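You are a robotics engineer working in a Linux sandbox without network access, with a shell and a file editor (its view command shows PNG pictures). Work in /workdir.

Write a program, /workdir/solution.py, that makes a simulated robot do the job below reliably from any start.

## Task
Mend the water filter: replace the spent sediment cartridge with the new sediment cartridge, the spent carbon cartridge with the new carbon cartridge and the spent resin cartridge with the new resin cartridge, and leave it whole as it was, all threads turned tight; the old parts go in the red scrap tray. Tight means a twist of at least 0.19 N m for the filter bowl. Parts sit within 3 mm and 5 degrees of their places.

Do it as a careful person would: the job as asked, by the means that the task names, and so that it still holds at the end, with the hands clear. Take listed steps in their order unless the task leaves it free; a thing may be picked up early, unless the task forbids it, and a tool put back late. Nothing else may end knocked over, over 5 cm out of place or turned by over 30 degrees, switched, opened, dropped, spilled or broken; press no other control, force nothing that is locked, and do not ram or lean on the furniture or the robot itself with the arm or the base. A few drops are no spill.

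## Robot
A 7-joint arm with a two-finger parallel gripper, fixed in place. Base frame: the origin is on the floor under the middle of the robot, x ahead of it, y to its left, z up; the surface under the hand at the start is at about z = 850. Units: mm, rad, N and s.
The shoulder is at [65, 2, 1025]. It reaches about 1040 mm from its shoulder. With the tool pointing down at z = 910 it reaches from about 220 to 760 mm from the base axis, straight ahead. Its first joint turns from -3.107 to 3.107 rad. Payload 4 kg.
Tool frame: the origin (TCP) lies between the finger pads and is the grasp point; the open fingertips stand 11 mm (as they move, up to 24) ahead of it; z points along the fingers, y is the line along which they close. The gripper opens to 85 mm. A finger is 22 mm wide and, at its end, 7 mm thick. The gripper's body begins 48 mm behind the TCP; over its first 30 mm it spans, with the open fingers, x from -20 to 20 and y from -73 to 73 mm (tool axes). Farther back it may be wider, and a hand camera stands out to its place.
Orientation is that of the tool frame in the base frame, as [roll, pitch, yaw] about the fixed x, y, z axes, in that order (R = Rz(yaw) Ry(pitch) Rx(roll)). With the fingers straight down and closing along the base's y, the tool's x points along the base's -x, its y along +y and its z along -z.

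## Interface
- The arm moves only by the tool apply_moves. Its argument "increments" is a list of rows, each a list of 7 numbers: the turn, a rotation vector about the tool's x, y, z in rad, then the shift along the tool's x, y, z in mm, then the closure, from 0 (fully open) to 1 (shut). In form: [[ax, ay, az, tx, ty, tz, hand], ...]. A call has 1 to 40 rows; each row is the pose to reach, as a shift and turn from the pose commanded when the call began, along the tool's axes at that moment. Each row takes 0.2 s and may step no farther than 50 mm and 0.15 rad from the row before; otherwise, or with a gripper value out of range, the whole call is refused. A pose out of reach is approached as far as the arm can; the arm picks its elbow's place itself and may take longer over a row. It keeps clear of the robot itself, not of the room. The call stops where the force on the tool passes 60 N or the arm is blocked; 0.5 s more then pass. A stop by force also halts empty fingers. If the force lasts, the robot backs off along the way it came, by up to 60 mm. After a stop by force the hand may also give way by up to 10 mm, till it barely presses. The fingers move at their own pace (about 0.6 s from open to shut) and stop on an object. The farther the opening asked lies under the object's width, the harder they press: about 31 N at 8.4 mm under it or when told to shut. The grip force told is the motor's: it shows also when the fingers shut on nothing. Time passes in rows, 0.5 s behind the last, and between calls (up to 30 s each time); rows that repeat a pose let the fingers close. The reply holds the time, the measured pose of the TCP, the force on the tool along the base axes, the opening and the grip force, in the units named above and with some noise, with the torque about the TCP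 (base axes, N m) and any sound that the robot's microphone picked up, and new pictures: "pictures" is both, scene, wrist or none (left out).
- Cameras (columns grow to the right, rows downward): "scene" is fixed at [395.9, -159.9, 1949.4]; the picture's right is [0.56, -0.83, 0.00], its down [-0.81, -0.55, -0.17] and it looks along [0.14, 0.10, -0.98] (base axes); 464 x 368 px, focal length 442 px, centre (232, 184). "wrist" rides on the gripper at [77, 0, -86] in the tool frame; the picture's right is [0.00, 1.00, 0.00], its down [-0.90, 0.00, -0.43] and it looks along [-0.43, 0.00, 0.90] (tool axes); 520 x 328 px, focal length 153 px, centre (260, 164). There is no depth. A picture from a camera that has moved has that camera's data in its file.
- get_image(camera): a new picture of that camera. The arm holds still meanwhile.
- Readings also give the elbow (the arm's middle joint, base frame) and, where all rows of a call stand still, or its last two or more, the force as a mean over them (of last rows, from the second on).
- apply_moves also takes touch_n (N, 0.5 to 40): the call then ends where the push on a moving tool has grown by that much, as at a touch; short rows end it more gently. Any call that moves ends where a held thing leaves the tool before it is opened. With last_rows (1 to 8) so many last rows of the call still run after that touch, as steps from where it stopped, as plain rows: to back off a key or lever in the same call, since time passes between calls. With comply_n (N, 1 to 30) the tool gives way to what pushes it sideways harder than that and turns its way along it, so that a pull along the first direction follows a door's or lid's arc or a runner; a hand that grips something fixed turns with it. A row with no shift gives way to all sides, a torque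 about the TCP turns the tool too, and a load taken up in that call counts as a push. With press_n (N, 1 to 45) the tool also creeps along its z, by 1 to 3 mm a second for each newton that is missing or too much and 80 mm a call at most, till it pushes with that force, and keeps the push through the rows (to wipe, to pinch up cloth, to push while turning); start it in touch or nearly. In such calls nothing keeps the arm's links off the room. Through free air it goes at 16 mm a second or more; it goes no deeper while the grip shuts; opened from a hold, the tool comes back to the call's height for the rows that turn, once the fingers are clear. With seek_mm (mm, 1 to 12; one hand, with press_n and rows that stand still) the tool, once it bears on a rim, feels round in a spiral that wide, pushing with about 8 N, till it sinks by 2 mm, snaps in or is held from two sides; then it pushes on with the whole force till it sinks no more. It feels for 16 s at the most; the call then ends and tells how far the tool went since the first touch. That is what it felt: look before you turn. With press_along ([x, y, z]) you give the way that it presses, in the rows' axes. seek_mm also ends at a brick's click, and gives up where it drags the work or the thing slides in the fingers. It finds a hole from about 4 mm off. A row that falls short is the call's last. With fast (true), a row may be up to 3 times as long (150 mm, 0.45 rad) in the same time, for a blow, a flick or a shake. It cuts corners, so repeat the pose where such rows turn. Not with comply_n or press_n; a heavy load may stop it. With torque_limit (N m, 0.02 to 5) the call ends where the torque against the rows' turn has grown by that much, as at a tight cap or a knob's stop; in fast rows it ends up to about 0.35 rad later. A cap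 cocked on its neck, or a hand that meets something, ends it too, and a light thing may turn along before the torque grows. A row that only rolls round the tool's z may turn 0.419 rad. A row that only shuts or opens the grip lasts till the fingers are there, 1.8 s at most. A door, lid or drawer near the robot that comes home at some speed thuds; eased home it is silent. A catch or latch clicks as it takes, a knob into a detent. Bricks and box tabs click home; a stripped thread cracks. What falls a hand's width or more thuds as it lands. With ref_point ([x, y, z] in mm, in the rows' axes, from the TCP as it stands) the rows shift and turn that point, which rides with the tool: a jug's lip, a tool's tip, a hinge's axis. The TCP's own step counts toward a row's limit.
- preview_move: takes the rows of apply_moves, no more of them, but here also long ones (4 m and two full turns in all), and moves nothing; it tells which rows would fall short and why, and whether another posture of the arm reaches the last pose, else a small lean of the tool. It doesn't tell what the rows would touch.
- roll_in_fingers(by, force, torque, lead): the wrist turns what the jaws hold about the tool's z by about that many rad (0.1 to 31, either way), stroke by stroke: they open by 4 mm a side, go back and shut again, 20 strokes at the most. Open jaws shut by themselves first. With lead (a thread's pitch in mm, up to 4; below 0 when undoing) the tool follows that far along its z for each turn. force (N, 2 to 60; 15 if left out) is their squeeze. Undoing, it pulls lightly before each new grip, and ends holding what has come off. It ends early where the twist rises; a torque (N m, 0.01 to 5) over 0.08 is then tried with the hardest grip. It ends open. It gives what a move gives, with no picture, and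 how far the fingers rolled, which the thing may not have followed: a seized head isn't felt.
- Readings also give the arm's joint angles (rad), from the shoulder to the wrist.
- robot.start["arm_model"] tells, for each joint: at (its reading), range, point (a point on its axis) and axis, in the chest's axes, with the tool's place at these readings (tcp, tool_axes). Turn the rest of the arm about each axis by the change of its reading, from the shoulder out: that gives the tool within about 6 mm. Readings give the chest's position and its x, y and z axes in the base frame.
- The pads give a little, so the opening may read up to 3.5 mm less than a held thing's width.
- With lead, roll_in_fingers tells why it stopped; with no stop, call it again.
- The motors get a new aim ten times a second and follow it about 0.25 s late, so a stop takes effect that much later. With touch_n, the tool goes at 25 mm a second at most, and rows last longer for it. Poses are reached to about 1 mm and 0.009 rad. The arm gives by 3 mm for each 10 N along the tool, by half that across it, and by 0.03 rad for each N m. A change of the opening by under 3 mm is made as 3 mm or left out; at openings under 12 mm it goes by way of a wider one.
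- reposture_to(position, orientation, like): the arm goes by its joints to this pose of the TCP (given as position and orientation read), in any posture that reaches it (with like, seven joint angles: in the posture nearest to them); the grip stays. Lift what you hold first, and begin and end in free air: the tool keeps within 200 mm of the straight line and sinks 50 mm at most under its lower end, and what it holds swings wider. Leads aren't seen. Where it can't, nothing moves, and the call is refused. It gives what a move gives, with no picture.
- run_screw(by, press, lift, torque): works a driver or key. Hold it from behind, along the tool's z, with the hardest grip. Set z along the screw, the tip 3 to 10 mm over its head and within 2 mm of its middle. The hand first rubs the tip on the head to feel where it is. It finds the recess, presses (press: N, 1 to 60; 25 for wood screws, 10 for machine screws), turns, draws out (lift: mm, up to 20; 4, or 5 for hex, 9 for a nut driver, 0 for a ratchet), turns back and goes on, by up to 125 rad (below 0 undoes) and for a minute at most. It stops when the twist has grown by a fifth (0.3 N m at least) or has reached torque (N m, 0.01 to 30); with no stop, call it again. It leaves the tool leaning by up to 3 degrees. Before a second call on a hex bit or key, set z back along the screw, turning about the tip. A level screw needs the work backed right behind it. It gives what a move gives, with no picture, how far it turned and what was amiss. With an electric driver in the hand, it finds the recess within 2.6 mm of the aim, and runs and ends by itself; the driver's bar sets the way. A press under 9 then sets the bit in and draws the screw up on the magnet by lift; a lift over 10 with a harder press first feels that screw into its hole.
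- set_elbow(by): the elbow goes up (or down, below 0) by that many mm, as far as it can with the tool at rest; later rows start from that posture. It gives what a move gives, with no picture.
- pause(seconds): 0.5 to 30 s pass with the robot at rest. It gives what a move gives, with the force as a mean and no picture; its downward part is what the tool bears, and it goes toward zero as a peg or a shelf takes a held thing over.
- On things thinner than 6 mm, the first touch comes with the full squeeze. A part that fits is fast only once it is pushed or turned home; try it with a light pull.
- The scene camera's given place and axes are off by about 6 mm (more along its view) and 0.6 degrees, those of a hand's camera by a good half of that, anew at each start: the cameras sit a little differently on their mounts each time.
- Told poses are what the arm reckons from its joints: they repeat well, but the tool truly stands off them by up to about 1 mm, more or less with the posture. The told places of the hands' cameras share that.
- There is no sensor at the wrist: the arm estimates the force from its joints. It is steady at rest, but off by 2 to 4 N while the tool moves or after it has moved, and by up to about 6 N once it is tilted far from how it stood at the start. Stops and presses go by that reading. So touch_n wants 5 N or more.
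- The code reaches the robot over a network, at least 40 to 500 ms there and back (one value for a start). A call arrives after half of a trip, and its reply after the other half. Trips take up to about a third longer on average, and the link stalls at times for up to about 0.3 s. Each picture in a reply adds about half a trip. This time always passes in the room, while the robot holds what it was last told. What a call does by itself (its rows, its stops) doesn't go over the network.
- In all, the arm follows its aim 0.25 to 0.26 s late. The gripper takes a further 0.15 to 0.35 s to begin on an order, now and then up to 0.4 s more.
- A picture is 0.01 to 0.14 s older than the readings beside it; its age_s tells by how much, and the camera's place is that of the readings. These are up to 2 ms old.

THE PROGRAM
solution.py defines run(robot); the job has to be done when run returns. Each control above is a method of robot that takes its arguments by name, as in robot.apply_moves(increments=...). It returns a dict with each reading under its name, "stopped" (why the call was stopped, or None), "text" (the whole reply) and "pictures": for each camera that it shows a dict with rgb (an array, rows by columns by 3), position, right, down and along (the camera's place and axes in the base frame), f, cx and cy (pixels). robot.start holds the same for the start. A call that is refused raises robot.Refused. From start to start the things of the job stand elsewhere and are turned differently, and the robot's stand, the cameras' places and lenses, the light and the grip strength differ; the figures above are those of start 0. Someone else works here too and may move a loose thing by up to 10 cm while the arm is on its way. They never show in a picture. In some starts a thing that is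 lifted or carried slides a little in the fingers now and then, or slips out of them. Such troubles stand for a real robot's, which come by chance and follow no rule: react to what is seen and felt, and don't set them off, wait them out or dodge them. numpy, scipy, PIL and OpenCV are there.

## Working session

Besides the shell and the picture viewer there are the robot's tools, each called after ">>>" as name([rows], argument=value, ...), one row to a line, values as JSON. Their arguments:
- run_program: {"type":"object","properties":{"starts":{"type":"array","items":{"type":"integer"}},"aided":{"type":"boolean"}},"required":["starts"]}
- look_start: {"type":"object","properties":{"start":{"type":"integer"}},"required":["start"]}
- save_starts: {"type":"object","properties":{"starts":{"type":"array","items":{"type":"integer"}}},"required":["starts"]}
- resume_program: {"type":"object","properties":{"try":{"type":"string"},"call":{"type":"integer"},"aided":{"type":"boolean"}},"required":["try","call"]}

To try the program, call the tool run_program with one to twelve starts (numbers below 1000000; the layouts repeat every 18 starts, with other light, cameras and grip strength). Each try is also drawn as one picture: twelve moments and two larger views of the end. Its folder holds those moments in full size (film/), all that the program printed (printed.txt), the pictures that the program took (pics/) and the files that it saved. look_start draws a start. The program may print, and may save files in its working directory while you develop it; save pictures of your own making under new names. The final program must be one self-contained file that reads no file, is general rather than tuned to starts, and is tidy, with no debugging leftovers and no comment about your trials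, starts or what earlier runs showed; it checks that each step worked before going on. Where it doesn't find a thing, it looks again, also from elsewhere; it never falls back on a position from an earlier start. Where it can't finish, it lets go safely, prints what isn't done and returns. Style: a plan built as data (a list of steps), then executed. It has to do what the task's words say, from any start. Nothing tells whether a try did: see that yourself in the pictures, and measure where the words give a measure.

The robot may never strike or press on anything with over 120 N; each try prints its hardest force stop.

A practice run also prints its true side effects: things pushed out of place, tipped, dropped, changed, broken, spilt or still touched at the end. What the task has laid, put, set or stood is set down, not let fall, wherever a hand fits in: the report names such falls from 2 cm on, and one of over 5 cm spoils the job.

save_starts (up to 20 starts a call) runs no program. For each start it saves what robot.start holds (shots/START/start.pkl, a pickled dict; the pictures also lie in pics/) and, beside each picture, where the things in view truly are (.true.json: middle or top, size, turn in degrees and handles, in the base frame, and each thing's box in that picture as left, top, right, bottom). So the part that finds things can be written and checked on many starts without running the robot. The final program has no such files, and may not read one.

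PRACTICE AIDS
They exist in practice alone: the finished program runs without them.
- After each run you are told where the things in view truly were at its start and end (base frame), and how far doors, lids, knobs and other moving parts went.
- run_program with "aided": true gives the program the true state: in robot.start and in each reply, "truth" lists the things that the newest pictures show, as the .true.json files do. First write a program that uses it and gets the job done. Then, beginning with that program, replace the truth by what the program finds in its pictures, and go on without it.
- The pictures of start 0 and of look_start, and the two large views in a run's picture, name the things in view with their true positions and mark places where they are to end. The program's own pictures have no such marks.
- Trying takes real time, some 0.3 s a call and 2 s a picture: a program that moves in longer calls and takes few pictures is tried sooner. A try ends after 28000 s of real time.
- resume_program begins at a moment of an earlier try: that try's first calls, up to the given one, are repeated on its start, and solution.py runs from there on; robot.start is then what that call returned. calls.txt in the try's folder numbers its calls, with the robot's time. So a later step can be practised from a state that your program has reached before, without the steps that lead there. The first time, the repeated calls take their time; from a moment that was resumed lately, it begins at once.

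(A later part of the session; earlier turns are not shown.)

```bash
cd /workdir && cat src/motion.py src/parts.py
```

```text
# ----------------------------------------------------------------------------
# The arm
# ----------------------------------------------------------------------------

TIPS = np.array([0.0, 0.0, 24.0])   # the fingertips, in tool axes
SPARE = 14.0                        # stretch that the arm keeps in hand where it can


class Mishap(Exception):
    """Something went wrong; the step may be tried again."""


class Dropped(Mishap):
    """The held part has left the fingers."""


def split_turn(R):
    """An orientation as a heading, and a tilt from straight down that rides with the heading."""
    axis = np.cross(-UP, R[:, 2])
    tilt = unit(axis) * np.arctan2(norm(axis), -R[2, 2])
    heading = bearing(turn(-tilt) @ R[:, 0])
    return heading, turn(-heading * UP) @ tilt


class Arm:
    """Moves in base coordinates, on top of the robot's relative rows."""

    def __init__(self, robot):
        self.robot = robot
        model = robot.start["arm_model"]
        joints = np.array(model["point"])
        self.shoulder = np.array(robot.start["chest position"]) + point(joints[0], joints[1][2])
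        self.upper = norm(joints[3] - joints[1])
        self.fore = norm(joints[5] - joints[3])
        self.hand_length = norm(np.array(model["tcp"]) - joints[5])
        self.bend_limit = model["range"][5][1] - 0.15
        self.closure = 0.0
        self.load_width = None
        self.note(robot.start)

    def note(self, reply):
        """Takes in a reply and returns why the call was stopped."""
        self.reply = reply
        self.pose = Pose(np.array(reply["position"], float),
                         Rotation.from_euler("xyz", reply["orientation"]).as_matrix())
        self.joints = np.array(reply["joint angles"], float)
        self.opening = reply["opening"]
        self.load = -reply["contact_force"][2]
        stopped = reply["stopped"] or ""
        trace("arm", self)
        if self.load_width and ("left the tool" in stopped or self.opening < self.load_width - 8):
            self.load_width = None
            raise Dropped("it slipped out of the fingers")
        return stopped

    # What the arm can reach, with its elbow up

    def azimuth(self, p):
        return bearing(p - self.shoulder)

    def radius(self, p):
        return norm((p - self.shoulder)[..., :2])

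    def around(self, azimuth, radius, z):
        return point(self.shoulder + radius * direction(azimuth), z)

    def wrist(self, hand):
        return hand.p - self.hand_length * hand.axis

    def spare(self, hand):
        return self.upper + self.fore - norm(self.wrist(hand) - self.shoulder)

    def wrist_angles(self, hand):
        """The last three joints: the forearm's roll, the wrist's bend and the hand's spin."""
        span = self.wrist(hand) - self.shoulder
        length, along = norm(span), unit(span)
        run = min((length ** 2 + self.upper ** 2 - self.fore ** 2) / (2 * length), self.upper)
        elbow = run * along + np.sqrt(self.upper ** 2 - run ** 2) * unit(UP - along[2] * along)
        forearm, side = unit(span - elbow), unit(np.cross(UP, span))
        hinge = unit(np.cross(forearm, hand.axis))
        return (np.arctan2(hand.axis @ side, hand.axis @ np.cross(side, forearm)),
                np.arccos(np.clip(forearm @ hand.axis, -1, 1)),
                np.arctan2(hand.R[:, 0] @ hinge, hand.R[:, 0] @ np.cross(hand.axis, hinge)))

    def reaches(self, hand, spare=SPARE):
        if self.spare(hand) < spare or self.radius(self.wrist(hand)) < 270:
            return False
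        roll, bend, spin = self.wrist_angles(hand)
        return abs(roll) < 1.6 and 0.35 < bend < self.bend_limit and abs(spin) < 2.75

    def within_reach(self, hand, about=TIPS, spare=SPARE, overbend=0.0):
        """The pose, tipped toward the shoulder about a point of the tool as little as it takes."""
        pivot = hand.place(about)
        axis = direction(self.azimuth(pivot) - np.pi / 2)
        for tip in np.arange(0, 1.2, 0.01):
            tipped = hand.turned(axis * tip, pivot)
            if self.spare(tipped) >= spare and self.overbend(tipped) <= overbend:
                break
        return tipped

    def overbend(self, hand):
        return max(self.wrist_angles(hand)[1] - self.bend_limit, 0)

    # Paths

    def leg(self, start, end, about, step, spin=None):
        """Poses that take the tool's point `about` straight from one pose to another.

        Given the hand's present `spin`, they go round the shoulder instead, and the hand
        turns the way that its last joint allows.
        """
        if self.spare(end) < 2 or self.overbend(end) > 0.06:
            end = self.within_reach(end, about)
        a, b = start.place(about), end.place(about)
        (heading, tilt0), (heading1, tilt1) = split_turn(start.R), split_turn(end.R)
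        swing, sweep = wrap(heading1 - heading), wrap(self.azimuth(b) - self.azimuth(a))
        if spin is not None:
            free = self.wrist_angles(end)[2] - spin + sweep
            swing = free + wrap(swing - free)
        spares = np.minimum([self.spare(start), self.spare(end)], SPARE) - 0.5
        overbends = np.array([self.overbend(start), self.overbend(end)]) + 0.005

        def between(s):
            spot = a + s * (b - a)
            if spin is not None:
                radius = self.radius(a) + s * (self.radius(b) - self.radius(a))
                spot = self.around(self.azimuth(a) + s * sweep, radius, spot[2])
            R = turn((heading + s * swing) * UP) @ turn(tilt0 + s * (tilt1 - tilt0)) @ orient(0)
            return self.within_reach(Pose(spot - R @ about, R), about, spares @ [1 - s, s], overbends @ [1 - s, s])

        count = int(max(np.ceil(norm(b - a) / step), np.ceil(abs(swing) / 0.13), 1))
        while count < 300:
            poses = [start] + [between(s) for s in np.arange(1, count + 1) / count]
            if all(norm(p.p - q.p) < 44 and norm(rotvec(p.R.T @ q.R)) < 0.135 for p, q in zip(poses, poses[1:])):
                return poses[1:]
            count += 1 + count // 5
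        raise Mishap("there is no smooth way there")

    def follow(self, poses, **options):
        while poses:
            rows = []
            for pose in poses[:40]:
                relative = self.pose.inverse() @ pose
                if norm(rotvec(relative.R)) > 2.0:
                    break
                rows.append([float(v) for v in (*rotvec(relative.R), *relative.p, self.closure)])
            poses = poses[len(rows):]
            stopped = self.note(self.robot.apply_moves(increments=rows, **options))
            if stopped:
                return stopped
        return ""

    def glide(self, poses, about, tolerance=3.0):
        """Follows poses through free air, and corrects what is left of the way."""
        target = poses[-1]
        for _ in range(4):
            stopped = self.follow(poses + [target])
            if stopped:
                raise Mishap("the arm was " + stopped)
            miss = norm((target.place(about) - self.pose.place(about)) * [1, 1, 0.4])
            if miss < tolerance and norm(rotvec(target.R.T @ self.pose.R)) < 0.012 + 0.006 * tolerance:
                return
            poses = self.leg(self.pose, target, about, 20)
        if miss > 6:
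            raise Mishap("the arm falls short of its aim")

    def move(self, target, about=TIPS, step=25.0, tolerance=3.0):
        self.glide(self.leg(self.pose, target, about, step), about, tolerance)

    def travel(self, target, about=TIPS, floor=BENCH + 180):
        """Up till the tool's point `about` is at `floor`, round the shoulder, and down."""
        def raised(hand):
            return hand.shifted(max(floor - hand.place(about)[2], 0) * UP)

        step = 32.0 if self.load_width else 42.0
        poses = self.leg(self.pose, raised(self.pose), about, step)
        spin = self.joints[6] + wrap(self.wrist_angles(poses[-1])[2] - self.joints[6])
        poses += self.leg(poses[-1], raised(target), about, step, spin)
        self.glide(poses + self.leg(poses[-1], target, about, 25.0), about)

    def feel(self, target, about=TIPS, step=3.0):
        """Moves slowly toward a pose; returns whether something was touched on the way."""
        return bool(self.follow(self.leg(self.pose, target, about, step), touch_n=8))

    def press_down(self, force, by=np.zeros(3), **options):
        """Bears down with a force, standing still or sliding along."""
        poses = [self.pose.shifted(s * by) for s in np.linspace(0, 1, 4 + int(norm(by) / 3))]
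        self.follow(poses, press_n=force, press_along=[float(v) for v in -self.pose.R[2]], **options)

    def twist(self, angle, pull=0.0):
        """Turns the hand about its own axis, pulling back along it with a light force."""
        poses = [self.pose @ Pose(np.zeros(3), turn(a * UP)) for a in np.linspace(0, angle, 8)[1:]]
        return self.follow(poses, torque_limit=0.8, **({"press_n": pull, "press_along": [0, 0, -1]} if pull else {}))

    def set_opening(self, opening):
        """The fingers go to this opening during the next move."""
        self.load_width = None
        self.closure = float(np.clip(1 - opening / FULL_OPEN, 0, 1))

    def open_to(self, opening):
        self.set_opening(opening)
        self.follow([self.pose])

    def roll(self, **options):
        self.load_width = None
        stopped = self.note(self.robot.roll_in_fingers(**options))
        self.set_opening(self.opening)
        return stopped, abs(self.reply["fingers rolled"])

    def raise_elbow(self):
        if abs(self.joints[2]) > 0.45:
            self.note(self.robot.set_elbow(by=150))

    def settle_posture(self, hand):
        """Goes by the joints to the elbow-up posture, in which the hand can spin both ways."""
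        like = [self.azimuth(hand.p), 0.4, 0.0, 1.1, 0.0, 1.6, self.wrist_angles(hand)[2]]
        self.note(self.robot.reposture_to(
            position=[float(v) for v in hand.p],
            orientation=[float(v) for v in Rotation.from_matrix(hand.R).as_euler("xyz")],
            like=[float(v) for v in like]))

    def hand_blocks(self):
        return [self.pose.place(block) for block in finger_blocks(self.opening)]

    def arm_blocks(self):
        cube = lattice((-1, 1), (-1, 1), (-1, 1))
        joints = [point(self.shoulder, BENCH - 100), self.shoulder, np.array(self.reply["elbow"]),
                  self.wrist(self.pose), self.pose.place([0, 0, -110])]
        links = [np.vstack([a + 52 * cube, b + 52 * cube]) for a, b in zip(joints, joints[1:])]
        return links + [self.pose.place(CAMERA_BLOCK)] + self.hand_blocks()


CAMERA_BLOCK = lattice((40, 66, 92), (-45, -15, 15, 45), (-110, -74))


def finger_blocks(opening):
    """Convex blocks, in tool axes, that cover the fingers and the front of the gripper's body."""
    half = opening / 2
    tip = 25 - 13 * min(opening / FULL_OPEN, 1) ** 2.5
    blocks = [lattice((-19, 19), (-45, 45), (-75, -48))]
    for side in (-1, 1):
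        knuckle = lattice((-16, 16), side * np.array([half - 3, half + 26]), (tip - 52, tip - 36))
        blocks.append(lattice((-12, 12), side * np.array([half - 0.5, half + 9]), (tip - 40, tip)))
        blocks.append(np.vstack([knuckle, lattice((-15, 15), side * np.array([half + 2, half + 12]), tip - 20)]))
        blocks.append(np.vstack([knuckle, lattice((-22, 22), side * np.array([5, half + 36]), -75)]))
    return blocks


def hand_points(opening):
    """Points on the outside of the hand and wrist, in tool axes."""
    ring = 46 * direction(np.arange(8) * np.pi / 4)
    return np.vstack(finger_blocks(opening) + [CAMERA_BLOCK] + [ring - z * UP for z in range(90, 331, 40)])
# ----------------------------------------------------------------------------
# The parts of the job
# ----------------------------------------------------------------------------

KINDS = ("sediment", "carbon", "resin")
CAP_COLOURS = {"sediment": "blue", "carbon": "green", "resin": "orange"}
NEW_COLOURS = {"sediment": "white", "carbon": "black", "resin": "yellow"}

PITCH = 82.0            # from one station of the filter to the next
SEAT = BENCH + 36       # height of the base's top, on which cartridges and bowls sit
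THREAD_RUN = 7.4        # how much higher a bowl sits before it is screwed down
THREAD_LEAD = 3.0
TIGHT = 0.5             # N m
STROKE = 3.0            # how far the hand turns a bowl with one grip

BOWL = Round(Section(101, 112.6, 7.5, "navy"), Section(9, 101, 25), Section(0, 9, 27, "navy", 0.7))
FALLEN_BOWL = Round(Section(101, 112.6, 7.5, "navy", 0.3), Section(16, 101, 24, "grey"), Section(0, 16, 28, "navy"))
BAR = Block(208, 34, 16, "orange", (-PITCH, 0, PITCH), 8.5)
BAR_SEAT = SEAT + 101
TRAY = Block(208, 128, 30, "red")
TRAY_FLOOR = BENCH + 4
TRAY_WALLS = ([(Block(208, 6, 30, "red"), Pose(np.array([0, y, 0]))) for y in (-62, 62)]
              + [(Block(6, 128, 30, "red"), Pose(np.array([x, 0, 0]))) for x in (-102, 102)])
FILTER_BASE = [Block(272, 96, SEAT - BENCH, "white"), Block(300, 24, SEAT - BENCH, "white")]


def cartridge(cap, body):
    return Round(Section(84, 92, 18.5, cap), Section(8, 84, 18, body, 0.8, sharp=False), Section(0, 8, 18.5, cap, 0.5))


def upright(p, heading=0.0):
    return Pose(np.asarray(p, float), turn(heading * UP))


def lying(shape, spot, heading):
    """A round part on its side over a spot, with its foot toward `heading`."""
    R = turn(heading * UP) @ turn([0, -np.pi / 2, 0])
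    return Pose(spot + shape.radius * UP - shape.height / 2 * R[:, 2], R)


def spun(pose, y):
    """A round part's pose, spun about its own axis so that its y axis comes nearest to `y`."""
    x = unit(np.cross(y, pose.axis))
    return Pose(pose.p, np.column_stack([x, np.cross(pose.axis, x), pose.axis]))


def squared(pose, hand, y):
    """A gripped part's pose, turned about the grip so that its y axis lies along `y`, as the pads force it."""
    height = (hand.p - pose.p) @ pose.axis
    x = unit(np.cross(y, pose.axis))
    R = np.column_stack([x, y, np.cross(x, y)])
    return Pose(pose.place(height * UP) - height * R[:, 2], R)


def stands(pose):
    return pose.axis[2] > 0.95


def level(pose):
    return pose.axis[2] > 0.995


def resting(shape, R):
    """A shape in this orientation, with its middle over the origin and its lowest point on the bench."""
    pose = Pose(-shape.height / 2 * R[:, 2], R)
    return pose.shifted((BENCH - pose.place(shape.hull())[:, 2].min()) * UP)


@dataclass(eq=False)
class Part:
    """A loose part."""
    name: str
    shape: object
    width: float
    grip_height: float
    pose: Pose = None                               # where it was last seen
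    screwed: bool = False
    bumps: list = field(default_factory=list)       # grasps on the way to which the hand met something
    pulls: list = field(default_factory=list)       # directions in which it would not be dragged
    misses: list = field(default_factory=list)      # places of look-alikes that were ruled out

    @property
    def round(self):
        return isinstance(self.shape, Round)

    @property
    def is_cartridge(self):
        return self.round and self.shape is not BOWL

    @property
    def middle(self):
        return middle_of(self.shape, self.pose)

    @property
    def top(self):
        return self.pose.place(self.shape.hull())[:, 2].max()

    @property
    def lengthwise(self):
        """The heading along which it lies."""
        return bearing(self.pose.axis if self.round and not stands(self.pose) else self.pose.R[:, 0])

    def footprint(self):
        """Points of a fallen part, a little above the bench."""
        axes = turn(self.lengthwise * UP)
        length, width, _ = abs((self.pose.place(self.shape.hull()) - self.middle) @ axes).max(axis=0) - 3
        return Pose(point(self.middle, BENCH + 12), axes).place(lattice(np.linspace(-length, length, 9), (-width, width), 0))

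    def looks(self, pose):
        """The shape that it shows in this pose."""
        return FALLEN_BOWL if self.shape is BOWL and pose.axis[2] < 0.8 else self.shape

    def lies(self, fallen):
        """The ways in which it may lie, over the origin, in groups that look alike."""
        def tilted(tilts):
            return [resting(self.shape, turn(heading * UP) @ turn(tilt))
                    for tilt in tilts for heading in np.arange(40) * np.pi / 20]

        if not self.round:
            return [[upright(z * UP, a) for z in (BENCH, BAR_SEAT, BAR_SEAT + 12) for a in np.arange(45) * np.pi / 45],
                    tilted([(0, 0.2, 0), (0, 0.6, 0), (1.0, 0, 0), (np.pi / 2, 0, 0)])]
        if not fallen:
            return [[upright((BENCH + 2) * UP)]]
        sides = tilted([(0, -np.pi / 2 + slope, 0) for slope in (0, -0.4, 0.4)])
        return [[upright(z * UP) for z in (BENCH + 2, SEAT + 4)],
                sides + [lie.shifted((SEAT - BENCH) * UP) for lie in sides[:40]]]

    def fit(self, pose, views, studied=True):
        if not level(pose):
            spread = [5, 5, 0.5, 0, 0, 0.08] if studied else [5, 5, 4, 0.12, 0.12, 0.12]
        else:
            spread = [4, 4, 3, 0, 0, 0] if self.round else [4, 4, 5, 0.01, 0.02, 0.05]
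        return fit(self.looks(pose), pose, views, spread)

    def holds(self, pose):
        """Ways to hold it when it lies at `pose`, as (its pose in the tool frame, how awkward that is)."""
        if not self.round:
            leans = (0, 0.2, -0.2, 0.4, -0.4) if abs(pose.R[2, 1]) < 0.5 else ()
            return [(Pose(self.grip_height * UP, orient(side, lean)).inverse(), 150 * abs(lean))
                    for lean in leans for side in (0, np.pi)]
        if pose.axis[2] > 0.8:
            return [(Pose(self.grip_height * UP, orient(0, lean)).inverse(), 60 * lean)
                    for lean in (0, 0.15, 0.3, 0.45, 0.6, 0.75)]
        if pose.axis[2] < -0.8:
            return [(Pose(14 * UP, orient(0, lean)).inverse(), 0) for lean in (2.3, -2.3)]
        grips = [(lean, along) for lean in (-0.7, -0.85, -1.0, 0.85, 1.05) for along in (78, 66)]
        grips += [(lean, along) for lean in (-1.3, 1.3, -np.pi / 2, np.pi / 2) for along in (32, 50, 72)]
        return [(Pose(np.array([-np.sign(lean) * raised, 0, along]), orient(0, lean)).inverse(), 2 * raised)
                for lean, along in grips for raised in (np.clip(BENCH + 28 - pose.place(along * UP)[2], 0, 13), 13)]

    def spins(self, pose, hold, azimuth, twists):
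        """The poses of the part, all alike to look at, from which the hand may pick its heading."""
        if not self.round:
            return [pose]
        if abs(pose.axis[2]) > 0.8:
            sides = [direction(azimuth + twist) for twist in twists]
        else:
            sides = [turn(roll * pose.axis) @ UP * -np.sign(hold.R[2, 0]) for roll in (0, -0.15, 0.15, -0.3, 0.3)]
        return [spun(pose, np.cross(pose.axis, side)) for side in sides]
```

```bash
cd /workdir && cat src/goals.py src/eyes.py src/head0.py; ls runs/021_start8 | head -30
```

```text
# ----------------------------------------------------------------------------
# Where parts are put
#
# places() offers poses as (pose, cost); review() checks one in a picture taken from above it
# and returns it corrected, or None; holds() tells whether the part is there.
# ----------------------------------------------------------------------------

ANY_TWIST = np.arange(-2.4, 2.5, 0.4)


class Goal:
    twists = ANY_TWIST      # the hand's headings that will do, from straight away from the shoulder
    fitted = False          # whether the part has to be threaded onto something
    guided = 13.0           # from this far above its place, the part has to come straight down

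    def __init__(self, job):
        self.job = job

    def lookout(self, part, place):
        """Where the part is held while its place is looked at."""
        return place


class OnBench(Goal):
    """Anywhere on bare wood, standing."""

    def spots(self, clutter, room):
        """Well separated places near the filter, the roomiest first."""
        cells = clutter.cells
        distance = norm((cells - self.job.filter.p)[..., :2])
        radius = self.job.arm.radius(cells)
        cost = 0.08 * distance + np.maximum(75 - room, 0) + 0.3 * np.maximum(380 - radius, 0)
        cost[(room < 8) | (distance > 320) | (radius < 310) | (radius > 650)] = np.inf
        for _ in range(8):
            best = np.unravel_index(cost.argmin(), cost.shape)
            if np.isfinite(cost[best]):
                yield cells[best], cost[best]
                cost[norm(cells - cells[best]) < 40] = np.inf

    def places(self, part, clutter):
        if part.round:
            return [(upright(p), cost) for p, cost in self.spots(clutter, clutter.room - part.shape.radius)]
        # The bar goes where it leaves the best spot to the bowls.
        kept = [p for p, _ in self.spots(clutter, clutter.room - BOWL.radius)][:1]
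        free = np.minimum.reduce([clutter.room] + [np.maximum(norm(clutter.cells - p) - 50, 0) for p in kept])
        places = []
        for swing in np.arange(-1.2, 1.3, 0.3):
            heading = self.job.filter.heading + swing
            room = np.min([sample(free.astype(np.float32), clutter.index(clutter.cells + x * direction(heading)))
                           + 0.2 * abs(x) for x in np.linspace(-100, 100, 7)], axis=0) - 32
            places += [(upright(p, heading), cost + 5 * abs(swing)) for p, cost in self.spots(clutter, room)]
        return sorted(places, key=lambda place: place[1])[:16]

    def review(self, part, place, view):
        footprint = place.place(part.shape.hull()) * [1, 1, 0] + BENCH * UP
        middle = footprint.mean(axis=0)
        points = np.vstack([middle + share * (footprint - middle) for share in (0.2, 0.4, 0.6, 0.8, 1.0)])
        seen = view.sees(points).sum()
        return place if seen - view.shows("wood", points).sum() < 0.3 * seen + 2 else None

    def holds(self, part):
        return stands(part.pose) and part.pose.p[2] < BENCH + 9


class LaidOnBench(OnBench):
    """On its side on bare wood, turned so that it can be taken again and stood up."""

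    def places(self, part, clutter):
        places = [(lying(part.shape, p, self.job.arm.azimuth(p) + twist), cost)
                  for p, cost in self.spots(clutter, clutter.room - part.shape.height / 2)
                  for twist in np.arange(-1.8, 1.9, 0.6)]
        return [(pose, cost + self.job.cost_to_stand_up(part, pose, clutter)) for pose, cost in places]


class InTray(Goal):
    """In the red scrap tray: standing, or lying if it has fallen over."""

    def places(self, part, clutter):
        tray, shape = self.job.tray.at_height(TRAY_FLOOR), part.shape
        axis = lattice(0, 0, np.linspace(0, shape.height, 5))
        taken = [p.pose.place(axis) for p in self.job.parts if p is not part and p.pose and self.holds(p)]
        if stands(part.pose):
            poses = [upright(tray.place(offset)) for offset in lattice((-66, 0, 66), (-22, 0, 22), 0)]
        else:
            poses = [lying(shape, tray.place([x, 0, 0]), tray.heading + side)
                     for x in (-56, -28, 0, 28, 56) for side in (-np.pi / 2, np.pi / 2)]
        places = []
        for pose in poses:
            middle = middle_of(shape, pose)
            gap = min([norm((pose.place(axis)[:, None] - other)[..., :2]).min() for other in taken] + [60])
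            aside = abs(tray.inverse().place(middle)[0])
            if gap > 44:
                places.append((pose, 2 * (60 - gap) + 0.1 * self.job.arm.radius(middle) - 0.5 * aside))
        return places

    def review(self, part, place, view):
        before = self.job.tray
        if not self.job.find_tray([view]):
            self.job.find_tray([self.job.eyes.look("scene")])
        return place if norm(self.job.tray.p - before.p) < 6 else None

    def holds(self, part):
        middle = self.job.tray.inverse().place(part.middle)
        return bool((abs(middle[:2]) < TRAY.half - 12).all()) and middle[2] < 58


class OnFilter(Goal):
    """At a station of the filter (the middle one, for the bar), with the part's foot at `height`."""
    twists, fitted = (0.0,), True

    def __init__(self, job, offset, height, guided, push):
        self.job, self.offset, self.height = job, offset, height
        self.guided = guided
        self.push = push    # the force that presses the part home

    def pose(self):
        return (self.job.filter @ Pose(np.array([self.offset, 0, 0]))).at_height(self.height)

    def places(self, part, clutter):
        return [(self.pose(), 0)]

    def lookout(self, part, place):
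        middle = self.job.filter.p
        back = -direction(self.job.arm.azimuth(middle))
        if not part.round:
            back = place.R[:, 1] * np.sign(place.R[:, 1] @ back)
        return Pose(middle + (90 if part.round else 65) * back, place.R)

    def review(self, part, place, view):
        before = self.pose()
        self.job.find_filter_again([view])
        after = self.pose()
        if norm(after.p - before.p) > 25:
            return None
        return place.turned(wrap(after.heading - before.heading) * UP, place.p).shifted(after.p - place.p)

    def holds(self, part):
        off = self.pose().inverse() @ part.pose
        askew = 0 if part.round else abs(np.sin(off.heading))
        return stands(part.pose) and norm(off.p[:2]) < 2.5 and -THREAD_RUN < off.p[2] < 4 and askew < 0.04
# ----------------------------------------------------------------------------
# The cameras, and a map of what stands on the bench
# ----------------------------------------------------------------------------

CLASH = 1000.0


class Eyes:
    def __init__(self, robot, arm):
        self.robot, self.arm = robot, arm
        self.gain = {"scene": np.ones(3), "wrist": np.ones(3)}
        self.mount = {"scene": np.zeros(6), "wrist": np.zeros(6)}
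        self.recent = []

    def look(self, camera="wrist"):
        reply = self.robot.get_image(camera=camera)
        picture = reply["pictures"][camera]
        gain = bench_gain(picture["rgb"])
        if gain is not None:
            self.gain[camera] = gain
        robot_blocks = self.arm.hand_blocks() if camera == "wrist" else self.arm.arm_blocks()
        view = View(picture, self.gain[camera], self.mount[camera], robot_blocks)
        trace("view", view, camera, reply)
        return view

    def survey(self):
        """Pictures of both cameras, which are kept for the map."""
        views = [self.look("wrist"), self.look("scene")]
        self.recent = self.recent[-4:] + views
        return views


class Clutter:
    """How high things stand on the bench. Space is empty where the wood shows through it."""

    CELL = 6.0
    FINE = 3    # known things are drawn this many times finer

    def __init__(self, views, centre):
        steps = np.arange(-900, 901, self.CELL)
        self.cells = lattice(centre[0] + steps, centre[1] + steps, BENCH).reshape(len(steps), len(steps), 3)
        self.tops = np.zeros(self.cells.shape[:2], np.float32)
        self.known = np.zeros((self.FINE * len(steps),) * 2, np.float32)
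        standing = np.ones(self.tops.shape, bool)
        for ground, heights in (("wood", range(0, 36, 12)), ("wood or red", range(36, 260, 12))):
            masks = [cv2.erode(cv2.medianBlur(view.colour(ground), 5), np.ones((5, 5))) for view in views]
            for height in heights:
                points = self.cells[standing] + height * UP
                shown = [sample(mask, view.project(points)) for mask, view in zip(masks, views)]
                standing[standing] = np.max(shown, axis=0) < 0.5
                self.tops[standing] = height + 6
        self.bare = self.tops == 0
        for view in views[-2:]:
            doubt = (view.sees(self.cells) > 0.9) & (view.shows("wood", self.cells) < 0.15)
            self.bare &= cv2.medianBlur(doubt.astype(np.uint8), 3) == 0

    def add(self, things):
        """Puts in known things, and works out the berth for tall things and the bare wood round each cell."""
        for shape, pose in things:
            self.known = np.maximum(self.known, self.heights_of(shape, pose, fine=self.FINE))
        self.berth = cv2.dilate((self.tops + 12) * (self.tops > 45), cv2.getStructuringElement(cv2.MORPH_ELLIPSE, (7, 7)))
        free = self.bare & (self.known[::self.FINE, ::self.FINE] == 0)
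        self.room = self.CELL * cv2.distanceTransform(free.astype(np.uint8), cv2.DIST_L2, 5)

    def heights_of(self, shape, pose, margin=0.0, fine=1):
        corners = pose.place(shape.hull(margin))
        heights = np.zeros(np.multiply(fine, self.tops.shape), np.float32)
        outline = cv2.convexHull(np.rint(fine * self.index(corners)).astype(np.int32))
        return cv2.fillConvexPoly(heights, outline, float(corners[:, 2].max() - BENCH))

    def index(self, points):
        return (points - self.cells[0, 0])[..., 1::-1] / self.CELL

    def leave_out(self, shape, pose, margin):
        self.tops[self.heights_of(shape, pose, margin) > 0] = 0

    def depth(self, points):
        """How deep the points lie, all told, in what stands on the bench."""
        index, heights = self.index(points), np.maximum(points[..., 2] - BENCH, 3)
        seen = np.clip(sample(self.tops, index) - heights, 0, 30)
        near = np.clip(sample(self.berth, index) - heights, 0, 20)
        known = np.clip(sample(self.known, self.FINE * index) - heights, 0, 30)
        return (seen + 0.4 * near + 3 * known).sum(axis=-1)

    def intrusion(self, points):
        """The same, but a clash with a known thing counts far more."""
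        known = sample(self.known, self.FINE * self.index(points))
        return self.depth(points) + CLASH * (known > np.maximum(points[..., 2] - BENCH, 3)).any(axis=-1)
import pickle
from dataclasses import dataclass, field

import cv2
import numpy as np
from scipy.spatial.transform import Rotation

FULL_OPEN = 85.0
BENCH = 850.0
calls.txt
film
film.png
log.txt
pics
printed.txt
solution.py
state_170.pkl
state_290.pkl
state_34.pkl
```

```bash
cd /workdir && awk '$1>=78 && $1<=135' runs/021_start8/log.txt | cut -c1-190 | head -80
```

```text
  78.6 arm #41 [648.7 -247.9 1060.4] z[-0.00 -0.00 -1.00] o85.1 F[-1 0 0] M-0.03 q[-0.36 0.94 0.23 0.31 -0.19 1.90 0.36]  
  78.6 view #42 wrist pic 6
  78.6 view #43 scene pic 7
  82.7 arm #44 [547.9 -241.9 1060.8] z[0.01 0.00 -1.00] o85.1 F[0 0 0] M0.03 q[-0.18 0.60 0.58 1.04 -0.33 1.58 -1.33]  
  84.9 arm #45 [508.8 -237.6 1059.2] z[-0.00 -0.00 -1.00] o85.1 F[0 1 0] M0.11 q[-0.07 0.55 0.77 1.20 -0.37 1.54 -2.01]  
  84.9 view #46 wrist pic 8
  84.9 view #47 scene pic 9
  84.9 sightings steady bar | 0.90/1.00 [573 -243 866][-0.1 -1.0 0.0] | 0.89/1.00 [579 -242 867][-0.1 -1.0 -0.0] | 0.72/0.94 [583 -241 866][-0.1 -1.0 -0.1] TRUE [([578.0, -243.0, 867.0], 90)
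  84.9 measure steady bar 0.89 287 [579.0 -234.2 869.5] ax[-0.079 -0.997 -0.021]  ERR[0.4 0.8 2.3] tilt90
  84.9 grasp steady bar inf None None
  84.9 nudge tip 1365.3324061540732 [-0.08 -1.   -0.  ]
  91.4 arm #48 [508.7 -237.4 1060.4] z[-0.00 -0.00 -1.00] o0.0 F[0 1 0] M0.07 q[-0.07 0.55 0.77 1.20 -0.37 1.54 -2.01]  
  91.4 nudge steady bar 183 [ 33. -23.   0.] [ 603. -244.  913.] -0.07951953318740533
  95.5 arm #49 [576.5 -243.1 1055.0] z[-0.00 -0.01 -1.00] o0.0 F[-0 0 0] M0.02 q[-0.29 0.66 0.34 0.91 -0.20 1.60 -0.29]  
  97.7 arm #50 [602.8 -243.8 1040.4] z[0.00 0.00 -1.00] o0.0 F[1 2 1] M-0.04 q[-0.36 0.73 0.17 0.81 -0.12 1.61 0.40]  
 102.3 arm #51 [603.3 -244.1 943.4] z[0.00 0.00 -1.00] o0.0 F[1 0 -0] M-0.05 q[-0.35 0.76 0.16 1.06 -0.12 1.33 0.42]  
 106.6 arm #52 [603.8 -244.2 907.7] z[-0.00 0.00 -1.00] o0.0 F[0 0 1] M0.01 q[-0.35 0.80 0.16 1.11 -0.12 1.25 0.42] stopped in row 19: the force on the tool changed by as much as was asked; 
 110.6 arm #53 [636.8 -265.4 907.7] z[-0.00 0.00 -1.00] o0.0 F[-1 3 5] M0.04 q[-0.37 0.90 0.16 0.90 -0.13 1.35 0.42]  
 112.8 arm #54 [636.7 -267.1 1056.0] z[-0.00 0.00 -1.00] o0.0 F[0 -1 1] M0.03 q[-0.41 0.92 0.16 0.38 -0.13 1.85 0.39]  
 115.5 arm #55 [555.8 -230.7 1079.1] z[0.00 -0.01 -1.00] o84.7 F[1 0 2] M0.00 q[-0.33 0.58 0.22 0.96 -0.12 1.61 0.07]  
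 115.5 view MOVED steady bar [578 -243 867] [34 -21 0] 90
 115.5 view MOVED red scrap tray [606 -367 865] [0 -10 0] 0
 115.5 view #56 wrist pic 10
 115.5 view #57 scene pic 11
 115.5 sightings steady bar | 0.85/1.00 [611 -263 867][-0.1 -1.0 -0.0] | 0.59/0.84 [635 -266 867][0.1 1.0 -0.0] | 0.58/0.80 [569 -260 867][0.1 1.0 0.0] TRUE [([612.0, -264.0, 867.0], 90)]
 115.5 tray 0.94 141 [607.8 -376.8 850.0] h85.2
 119.4 arm #58 [678.2 -268.0 1059.2] z[0.12 -0.05 -0.99] o84.7 F[1 1 1] M-0.07 q[-0.38 0.90 0.15 0.41 -0.13 1.71 0.36]  
 119.4 view #59 wrist pic 12
 119.4 view #60 scene pic 13
 123.5 arm #61 [581.1 -262.0 1059.8] z[-0.02 -0.02 -1.00] o84.7 F[1 2 0] M0.00 q[-0.27 0.72 0.47 0.80 -0.27 1.68 -1.41]  
 125.7 arm #62 [541.9 -257.2 1060.6] z[0.00 -0.00 -1.00] o84.7 F[2 -0 -0] M0.00 q[-0.19 0.62 0.64 1.02 -0.35 1.59 -2.06]  
 125.7 view #63 wrist pic 14
 125.7 view #64 scene pic 15
 125.7 sightings steady bar | 0.85/1.00 [611 -263 867][-0.1 -1.0 -0.0] | 0.76/0.94 [598 -260 868][0.1 1.0 0.1] | 0.74/0.96 [630 -263 865][0.1 1.0 0.1] TRUE [([612.0, -264.0, 867.0], 90)]
 125.7 measure steady bar 0.91 294 [608.7 -270.8 877.5] ax[0.087 0.995 0.057]  ERR[-2.6 1.2 10.9] tilt90
 125.7 grasp steady bar inf None None
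 125.7 nudge tip 147.09413262230885 [-0.09 -0.99 -0.  ]
 134.7 arm #65 [591.6 -243.3 1056.4] z[-0.00 -0.01 -1.00] o0.0 F[1 2 1] M-0.08 q[-0.34 0.70 0.22 0.81 -0.13 1.64 -0.36]  
```

View /workdir/runs/021_start8/film.png

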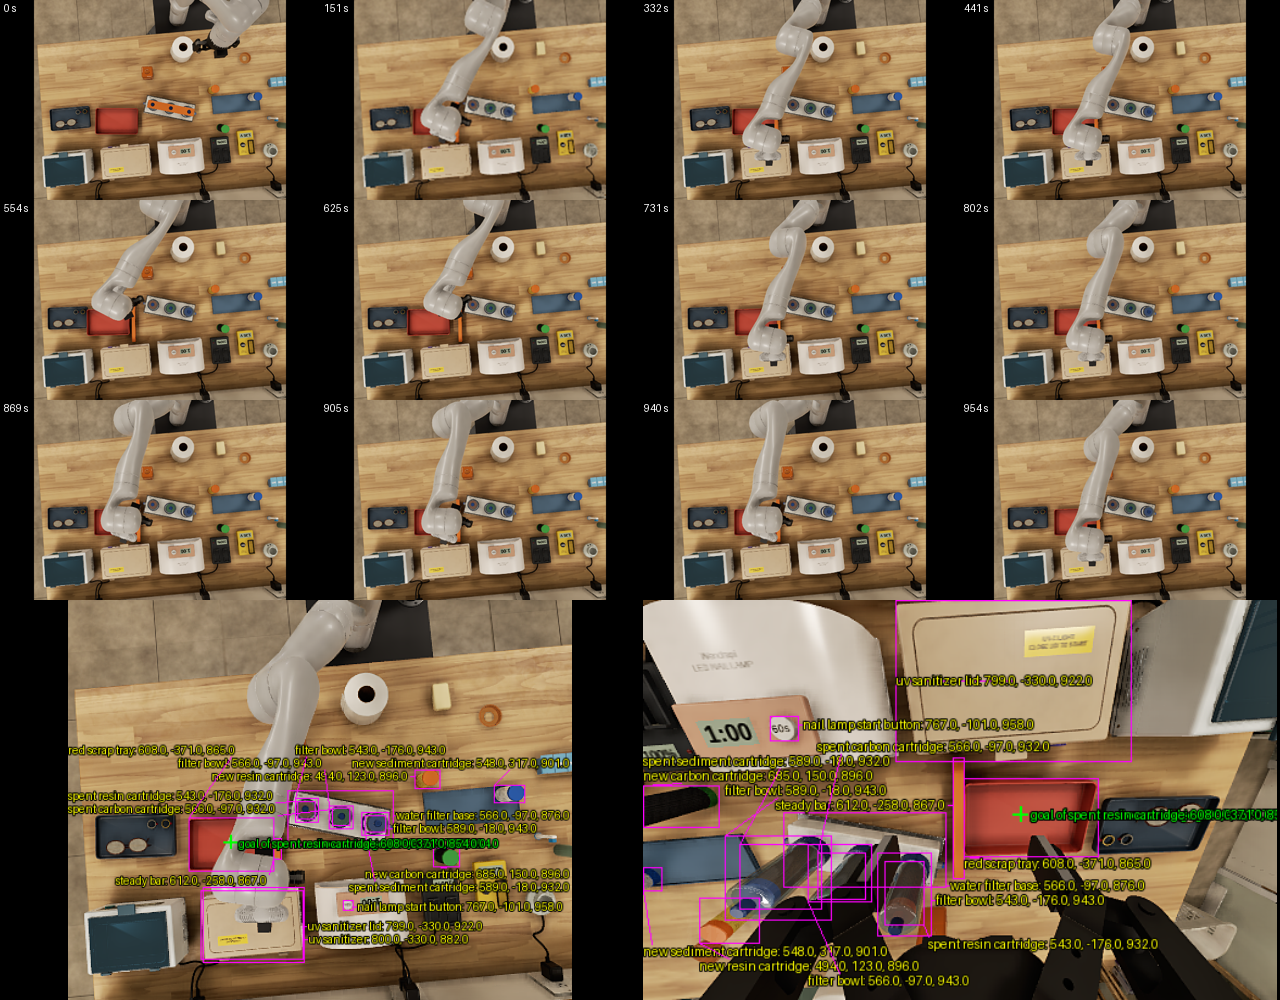

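```bash
cd /workdir && cat build.py src/trace.py src/drop.py sub.py; sed -n 1,140p src/shapes.py
```

```text
"""build.py | build.py final | build.py [resume RUN:CALL[:NSTEPS] ...] [extra pieces]"""
import sys,re,base64
args=sys.argv[1:]
names=['head0','geom','view','shapes','motion','eyes','parts','goals','job']
src='\n\n\n'.join(open(f'src/{n}.py').read().strip('\n') for n in names)+'\n'
if 'final' in args:
    src=re.sub(r'^ *trace\(.*\)\n','',src,flags=re.M).replace('import pickle\n','')
else:
    src+='\n\n'+open('src/trace.py').read()
    if args[:1]==['resume']:
        cases=[]
        for a in [a for a in args if ':' in a]:
            run,call,n=(a.split(':')+['1'])[:3]
            clock=[float(l.split()[1]) for l in open(f'runs/{run}/calls.txt') if l.split()[0]==call][0]
            cases.append((clock,int(call),int(n),base64.b64encode(open(f'runs/{run}/state_{call}.pkl','rb').read())))
        src+=f'''
def _run(robot):
    import base64
    _,call,n,blob=min({cases!r},key=lambda c:abs(c[0]-robot.start['clock']))
    _T['robot']=robot; _N[0]=call+1
    job,title,_T['truth']=_Up(_io.BytesIO(base64.b64decode(blob))).load()
    for p in job.parts: p.pulls=[]; p.bumps=getattr(p,'bumps',[])
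    job.arm.note(robot.pause(seconds=0.5))
    if job.held and not job.arm.load_width: job.recover(Dropped('x'))
    else: job.rise(); job.eyes.survey()
    plan=build_plan(); k=[s.title for s in plan].index(title)
    for step in plan[k:k+n]:
        if not execute(job,Step(step.title,step.action,step.arguments,3),robot): print('FAILED',step.title); break
'''
        args=[a for a in args[1:] if ':' not in a]
    for extra in args: src+='\n\n'+open(f'src/{extra}.py').read()
open('solution.py','w').write(src); compile(src,'solution.py','exec'); print(len(src.split('\n')),'lines')
_LOG=open('log.txt','w'); _T={}; _N=[0]
def _f(v,n=1): return '['+' '.join('%.*f'%(n,x) for x in np.ravel(v))+']'
def _P(p): return 'None' if p is None else _f(p.p)+(' h%.1f'%np.degrees(p.heading) if p.axis[2]>.9999 else ' ax'+_f(p.axis,3))
def _err(name,shape,pose):
    name='filter bowl' if 'bowl' in name else name
    ts=[t for t in _T.get('truth',[]) if t['name']==name and 'centre' in t]
    if not ts: return ''
    m=pose.place(shape.height/2*UP); t=min(ts,key=lambda t:norm(m-t['centre']))
    return ' ERR'+_f(m-t['centre'])+' tilt%s'%t['tilt']
def trace(what,*a):
    w=lambda *s: (print('%6.1f'%_T.get('clock',0),what,*s,file=_LOG),_LOG.flush())
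    if what=='arm':
        arm=a[0]; r=arm.reply; _T['clock']=r['clock']
        if r is _T.get('last'): return
        _T['last']=r; _N[0]+=1
        heard=[l for l in r['text'].split('\n') if 'heard' in l or 'sound' in l or 'since the first' in l or 'short' in l]
        if not r.get('pictures'): w('#%d'%(_N[0]-1),_f(arm.pose.p),'z'+_f(arm.pose.axis,2),'o%.1f'%arm.opening,'F'+_f(r['contact_force'],0),'M%.2f'%r['moment'][2],'q'+_f(arm.joints,2),(r['stopped'] or '')[:110],r.get('fingers rolled',''),*[h[:200] for h in heard])
    elif what=='view':
        if a[2].get('truth'):
            _T['truth']=a[2]['truth']; was=_T.setdefault('was',{})
            for t in a[2]['truth']:
                if 'centre' not in t or t['name']=='filter bowl': continue
                c=np.array(t['centre']); o=was.get(t['name'])
                if t['name']==_T.get('held'): was.pop(t['name'],0); continue
                if o is not None and norm(c-o)>(4 if 'cartridge' in t['name'] or 'filter' in t['name'] or 'bar' in t['name'] else 1.5): w('MOVED',t['name'],_f(o,0),_f(c-o,0),t.get('tilt')); o=None
                if o is None: was[t['name']]=c
        _N[0]+=1; _T['pic']=_T.get('pic',0)+1; w('#%d'%(_N[0]-1),a[1],'pic',_T['pic'])
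    elif what=='step': w('=====',a[1].title,'@%d'%(_N[0]-1)); _save(*a)
    elif what=='hold':
        j,b,e=a; _T['held']=j.held.name; _T.get('was',{}).pop(j.held.name,0); w(j.held.name,'%.2f %d'%(b.support,b.count),'chg',_f(j.held.pose.p-e.p),'hold',_P(j.hold),_err(j.held.name,j.held.shape,j.held.pose))
    elif what=='filter': w('%.2f %d'%(a[1].support,a[1].count),_P(a[1].pose),'chg',_f(a[1].pose.p-a[0].filter.p),[_f(a[1].pose.p[:2]-t['centre'][:2]) for t in _T.get('truth',[]) if t['name']=='water filter base'])
    elif what=='tray': w(a[0] and '%.2f %d %s'%(a[0].support,a[0].count,_P(a[0].pose)))
    elif what=='mishap': w(a[0]); _T['held']=None
    elif what=='measure': _T['held']=None; w(a[1].name,'%.2f %d'%(a[2].support,a[2].count),_P(a[2].pose),_err(a[1].name,a[1].shape,a[2].pose))
    elif what=='sightings': w(a[1].name,*['| %.2f/%.2f %s%s'%(m,f.support,_f(middle_of(a[1].shape,f.pose),0),'' if f.pose.axis[2]>.995 else _f(f.pose.axis,1)) for m,f in sorted(a[2],key=lambda r:-r[0])[:3]],'TRUE',[(t['centre'],t['tilt']) for t in _T.get('truth',[]) if t['name']==a[1].name or (t['name']=='filter bowl' and 'bowl' in a[1].name and t['centre'][2]<940)])
    elif what=='grasp': w(a[1].name,'%.0f'%a[2][0],_P(a[2][1]),None if a[2][1] is None else _f(a[0].arm.wrist_angles(a[2][1]),2))
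    elif what=='place': w(a[1].name,_P(a[2]),type(a[3]).__name__)
    elif what=='lower': w(a[1].name,_f(a[1].pose.p-a[2].p),a[3])
    elif what=='calibrate': w('%.2f %d'%(a[1].support,a[1].count),_P(a[1].pose),'MOUNT',_f(a[1].mount,4),_err('steady bar',BAR,a[1].pose))
    else: w(*a)

_run=run
def run(robot):
    import traceback
    try: _run(robot)
    except Exception:
        print(traceback.format_exc()[-700:].replace('~','').replace('^',''))

import io as _io
class _Pk(pickle.Pickler):
    def persistent_id(self,o):
        if isinstance(o,type) and globals().get(o.__name__) is o and o.__module__==Pose.__module__: return o.__name__
        if o is _T.get('robot'): return 'ROBOT'
        if o is BOWL: return 'BOWL'
        if o is BAR: return 'BAR'
class _Up(pickle.Unpickler):
    def persistent_load(self,n): return _T['robot'] if n=='ROBOT' else globals()[n]
def _save(job,step):
    _T['robot']=job.arm.robot
    rec,rep=job.eyes.recent,job.arm.reply; job.eyes.recent=[]; job.arm.reply=None
    with open('state_%d.pkl'%(_N[0]-1),'wb') as f: _Pk(f).dump((job,step.title,_T.get('truth')))
    job.eyes.recent,job.arm.reply=rec,rep
_D={}
_put=Workshop.put
def _put2(self,goal):
    key=(self.held.name.split()[0] if 'cartridge' in self.held.name else self.held.name.split()[1],goal.fitted)
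    if key not in _D['done']:
        _D['done'].add(key)
        if _D['rng'].random()<_P_DROP[key[0]]: _D['armed']=key
    return _put(self,goal)
Workshop.put=_put2
_P_DROP={'bar':0.45,'bowl':0.7,'spent':0.8,'new':0.8}
_follow=Arm.follow
def _follow2(self,poses,**o):
    if _D.get('armed') and len(poses)>3:
        key=_D.pop('armed'); w=self.load_width
        n=int(min(_D['rng'].integers(5,11),len(poses)))
        rows=[]
        for k,pose in enumerate(poses[:n]):
            rel=self.pose.inverse()@pose
            rows.append([float(v) for v in (*rotvec(rel.R),*rel.p,1.0 if k<n-3 else 1-(w+6)/85)])
        self.load_width=None
        self.note(self.robot.apply_moves(increments=rows)); self.note(self.robot.pause(seconds=1.0))
        self.set_opening(w+6)
        raise Dropped('TEST DROP %s'%(key,))
    return _follow(self,poses,**o)
Arm.follow=_follow2
_plan=build_plan
def build_plan():
    p=_plan(); k=int(_D['rng'].integers(3))
    return p[:5]+p[5+5*k:9+5*k]+([] if _SHORT else p[9+5*k:10+5*k]+p[-2:])
_SHORT=False
_run0=_run
def _run(robot):
    _D['rng']=np.random.default_rng(int(abs(robot.start['position'][0]*1000+robot.start['joint angles'][0]*1e6))+_SEED); _D['done']=set()
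    _run0(robot)
_SEED=1
def sub(path, old, new, n=1):
    path='/workdir/src/'+path+'.py'
    s=open(path).read()
    assert s.count(old)>=1, (path, old)
    assert n is None or s.count(old)==n, (path, old, s.count(old))
    open(path,'w').write(s.replace(old,new))
# ----------------------------------------------------------------------------
# Shapes: what the parts look like. A shape's origin is the middle of its foot.
#
# telltales() gives spots that show a colour from wherever they are looked down on.
# probes() tells, for many places at once, where a colour should (or should not) show.
# outline() tells where its borders lie: points, their tangents, and points just inside.
# ----------------------------------------------------------------------------

@dataclass(frozen=True)
class Probe:
    points: np.ndarray
    colour: str
    wanted: bool
    weight: float = 1.0
    shares: np.ndarray = 1.0


@dataclass(frozen=True)
class Section:
    low: float
    high: float
    radius: float
    colour: str = None
    weight: float = 1.0
    sharp: bool = True      # whether its outline shows well


class Round:
    """A stack of cylinders, from the top down."""

    def __init__(self, *sections):
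        self.sections = sections
        self.height = sections[0].high
        self.radius = max(s.radius for s in sections)

    def telltales(self, R):
        axis = R[:, 2]
        s = self.sections[0 if axis[2] > 0.8 else -1]
        return [(s.colour, axis * (s.low + s.high) / 2 + (s.radius - 3) * (UP - axis[2] * axis))]

    def probes(self, places, R, view):
        axis = R[:, 2]
        for s in self.sections:
            if s.colour is None:
                continue
            half = (s.high - s.low) / 2
            middle = (places + axis * (s.low + half))[:, None]
            pixel = norm(view.camera.p - middle) / view.f
            sight = unit(view.camera.p - middle)
            cos = dot(sight, axis)
            sin = np.sqrt(1.000001 - cos ** 2)
            across = unit(np.cross(axis, sight))
            facing = np.cross(across, axis)
            end = (s.high == self.height) - (s.low == 0)
            angles = np.linspace(-0.9, 0.9, 5)[:, None]
            side = middle + s.radius * (np.cos(angles) * facing + np.sin(angles) * across)
            aslant = np.maximum(sin - self.radius / (pixel * view.f), 0)
            side_area = 4 * s.radius * half * aslant
            if not end:
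                points = np.concatenate([side + k * half * axis for k in (-0.6, 0, 0.6)], axis=1)
                yield Probe(points, s.colour, True, s.weight * ramp(2 * half * aslant / pixel, 1, 8)[:, 0])
                continue
            angles = np.arange(8)[:, None] * np.pi / 4
            face = middle + end * half * axis + 0.7 * s.radius * (np.cos(angles) * facing + np.sin(angles) * across)
            face_area = np.pi * s.radius ** 2 * np.maximum(end * cos, 0) * s.radius / self.radius
            shares = np.concatenate([side_area.repeat(5, 1) / 5, face_area.repeat(8, 1) / 8], axis=1)
            weight = s.weight * ramp((side_area + face_area) / (2 * s.radius * pixel), 0.3, 3)[:, 0]
            yield Probe(np.concatenate([side, face], axis=1), s.colour, True, weight, shares)
            margin = 4 + 1.5 * pixel
            tall = (half * sin + s.radius * abs(cos) + margin)[..., None] * np.cross(sight, across)
            wide = (s.radius + margin)[..., None] * across
            yield Probe(middle + 1.08 * (np.cos(angles) * wide + np.sin(angles) * tall), s.colour, False, weight)

    def outline(self, eye):
        out = direction(np.arange(64) * np.pi / 32)
        for s in self.sections:
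            if s.colour is None or not s.sharp:
                continue
            points, tangents = [], []
            for z, sign in ((s.low, -1), (s.high, 1)):
                rim = s.radius * out + z * UP
                border = (sign * (eye[2] - z) > 0) != (dot(eye - rim, out) > 0)
                border &= np.arange(64) % (1 if s.radius > 12 else 2) == 0
                points.append(rim[border])
                tangents.append(np.cross(UP, out[border]))
            if norm(eye[:2]) > 2 * s.radius:
                sides = direction(bearing(eye) + np.arccos(s.radius / norm(eye[:2])) * np.array([-1, 1]))
                for z in np.arange(s.low + 2, s.high - 1, 2):
                    points.append(s.radius * sides + z * UP)
                    tangents.append([UP, UP])
            points, tangents = np.vstack(points), np.vstack(tangents)
            shown = ~self.hides(points, eye, s)
            colour = s.colour + " or dim" if s.low == 0 and eye[2] > self.height else s.colour
            yield colour, points[shown], tangents[shown], (s.low + s.high) / 2 * UP

    def hides(self, points, eye, but=None):
        rays = points[:, None] + unit(eye - points)[:, None] * np.arange(4, 140, 4)[:, None]
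        hidden = np.zeros(len(points), bool)
        for s in self.sections:
            if s is not but:
                hidden |= ((norm(rays[..., :2]) < s.radius) & (rays[..., 2] > s.low) & (rays[..., 2] < s.high)).any(1)
        return hidden

    def hull(self, margin=0.0):
        out = direction(np.arange(16) * np.pi / 8)
        return np.vstack([(s.radius + margin) * out + z * UP
                          for s in self.sections for z in (s.low - margin, s.high + margin)])


class Block:
    """A box of one colour, with holes through it along its middle line."""

    def __init__(self, length, width, height, colour, holes=(), hole_radius=0.0):
        self.half = np.array([length, width]) / 2
        self.height, self.colour = height, colour
        self.holes = lattice(holes, 0, height)
        self.hole_radius = hole_radius
        self.radius = width / 2

    def telltales(self, R):
        return [(self.colour, R @ [x * self.half[0], 0, self.height]) for x in (-0.4, 0.4)]

    def probes(self, places, R, view):
        middle = (places + R[:, 2] * self.height / 2)[:, None]
        sight = unit(view.camera.p - middle)
        across = unit(np.cross(sight, R[:, 0]))
        a, b = self.half[0], abs(across @ R[:, 1:]) @ [self.half[1], self.height / 2]
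        gap = 7 + 2 * np.median(norm(view.camera.p - places)) / view.f

        def spread(lengths, widths, beyond=0):
            x, y, _ = lattice(lengths, widths, 0).T[..., None]
            return middle + x * R[:, 0] + (y * b[..., None] + np.sign(y) * beyond) * across

        yield Probe(spread(np.linspace(6 - a, a - 6, 13), (-0.7, 0.7)), self.colour, True)
        yield Probe(spread(np.linspace(-a, a, 9), (-1, 1), gap), self.colour, False)
        yield Probe(spread((-a - gap - 2, a + gap + 2), (-0.5, 0, 0.5)), self.colour, False, 0.7)
        if len(self.holes):
            facing = ramp(sight[:, 0] @ R[:, 2], 0.3, 0.6)
            yield Probe(places[:, None] + self.holes @ R.T, self.colour, False, 0.5 * facing)
```

```bash
cd /workdir && cat src/geom.py; grep -n "width" src/job.py src/goals.py src/parts.py src/eyes.py | cut -c1-170
```

```text
# ----------------------------------------------------------------------------
# Geometry
# ----------------------------------------------------------------------------

UP = np.array([0.0, 0.0, 1.0])


def wrap(angle):
    return (angle + np.pi) % (2 * np.pi) - np.pi


def norm(v):
    return np.linalg.norm(v, axis=-1)


def unit(v):
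    return v / np.maximum(norm(v), 1e-9)[..., None]


def dot(a, b):
    return np.sum(a * b, axis=-1)


def turn(vector):
    return cv2.Rodrigues(np.asarray(vector, float))[0]


def rotvec(R):
    return Rotation.from_matrix(R).as_rotvec()


def point(xy, z):
    return np.array([xy[0], xy[1], z], float)


def direction(angle):
    """Level unit vectors."""
    return np.stack([np.cos(angle), np.sin(angle), np.zeros_like(angle, float)], axis=-1)


def bearing(v):
    return np.arctan2(v[1], v[0])


def lattice(x, y, z):
    return np.stack(np.meshgrid(x, y, z, indexing="ij"), axis=-1).reshape(-1, 3).astype(float)


def orient(heading, lean=0.0):
    """Fingers down, camera on the side `heading`, fingers tipped that way by `lean`."""
    return turn(heading * UP) @ turn([0, -lean, 0]) @ np.diag([1.0, -1.0, -1.0])


@dataclass(frozen=True)
class Pose:
    p: np.ndarray
    R: np.ndarray = field(default_factory=lambda: np.eye(3))

    def __matmul__(self, other):
        return Pose(self.place(other.p), self.R @ other.R)

    def inverse(self):
        return Pose(-self.R.T @ self.p, self.R.T)

    def place(self, points):
        return np.asarray(points, float) @ self.R.T + self.p

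    def shifted(self, by):
        return Pose(self.p + by, self.R)

    def at_height(self, z):
        return Pose(point(self.p, z), self.R)

    def turned(self, vector, pivot):
        return Pose(pivot + turn(vector) @ (self.p - pivot), turn(vector) @ self.R)

    @property
    def axis(self):
        return self.R[:, 2]

    @property
    def heading(self):
        return bearing(self.R[:, 0])
src/job.py:143:        taken = part.misses + [p.middle for p in self.parts if p.pose and p is not part and p.width == part.width]
src/job.py:235:            points = hand_points(part.width + (20 if level(place) else 14))
src/job.py:304:        self.arm.set_opening(part.width + (18 if level(planned) else 12))
src/job.py:392:            hand_points(part.width + 20)) for x in (-20, 0, 20) for a in (0, np.pi)])
src/job.py:413:        if abs(self.arm.opening - part.width) > 4:
src/job.py:414:            self.arm.open_to(part.width + 18)
src/job.py:425:        self.arm.load_width = part.width
src/job.py:456:            self.arm.open_to(bowl.width + 18)
src/job.py:460:        self.arm.open_to(bowl.width + 18)
src/job.py:474:            self.arm.open_to(part.width + 18)
src/job.py:536:        self.arm.open_to(part.width + 14)
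src/job.py:722:            width, self.held = self.held.width, None
src/job.py:723:            self.arm.open_to(width + 14)
src/parts.py:74:    width: float
src/parts.py:106:        length, width, _ = abs((self.pose.place(self.shape.hull()) - self.middle) @ axes).max(axis=0) - 3
src/parts.py:107:        return Pose(point(self.middle, BENCH + 12), axes).place(lattice(np.linspace(-length, length, 9), (-width, width), 0))
```

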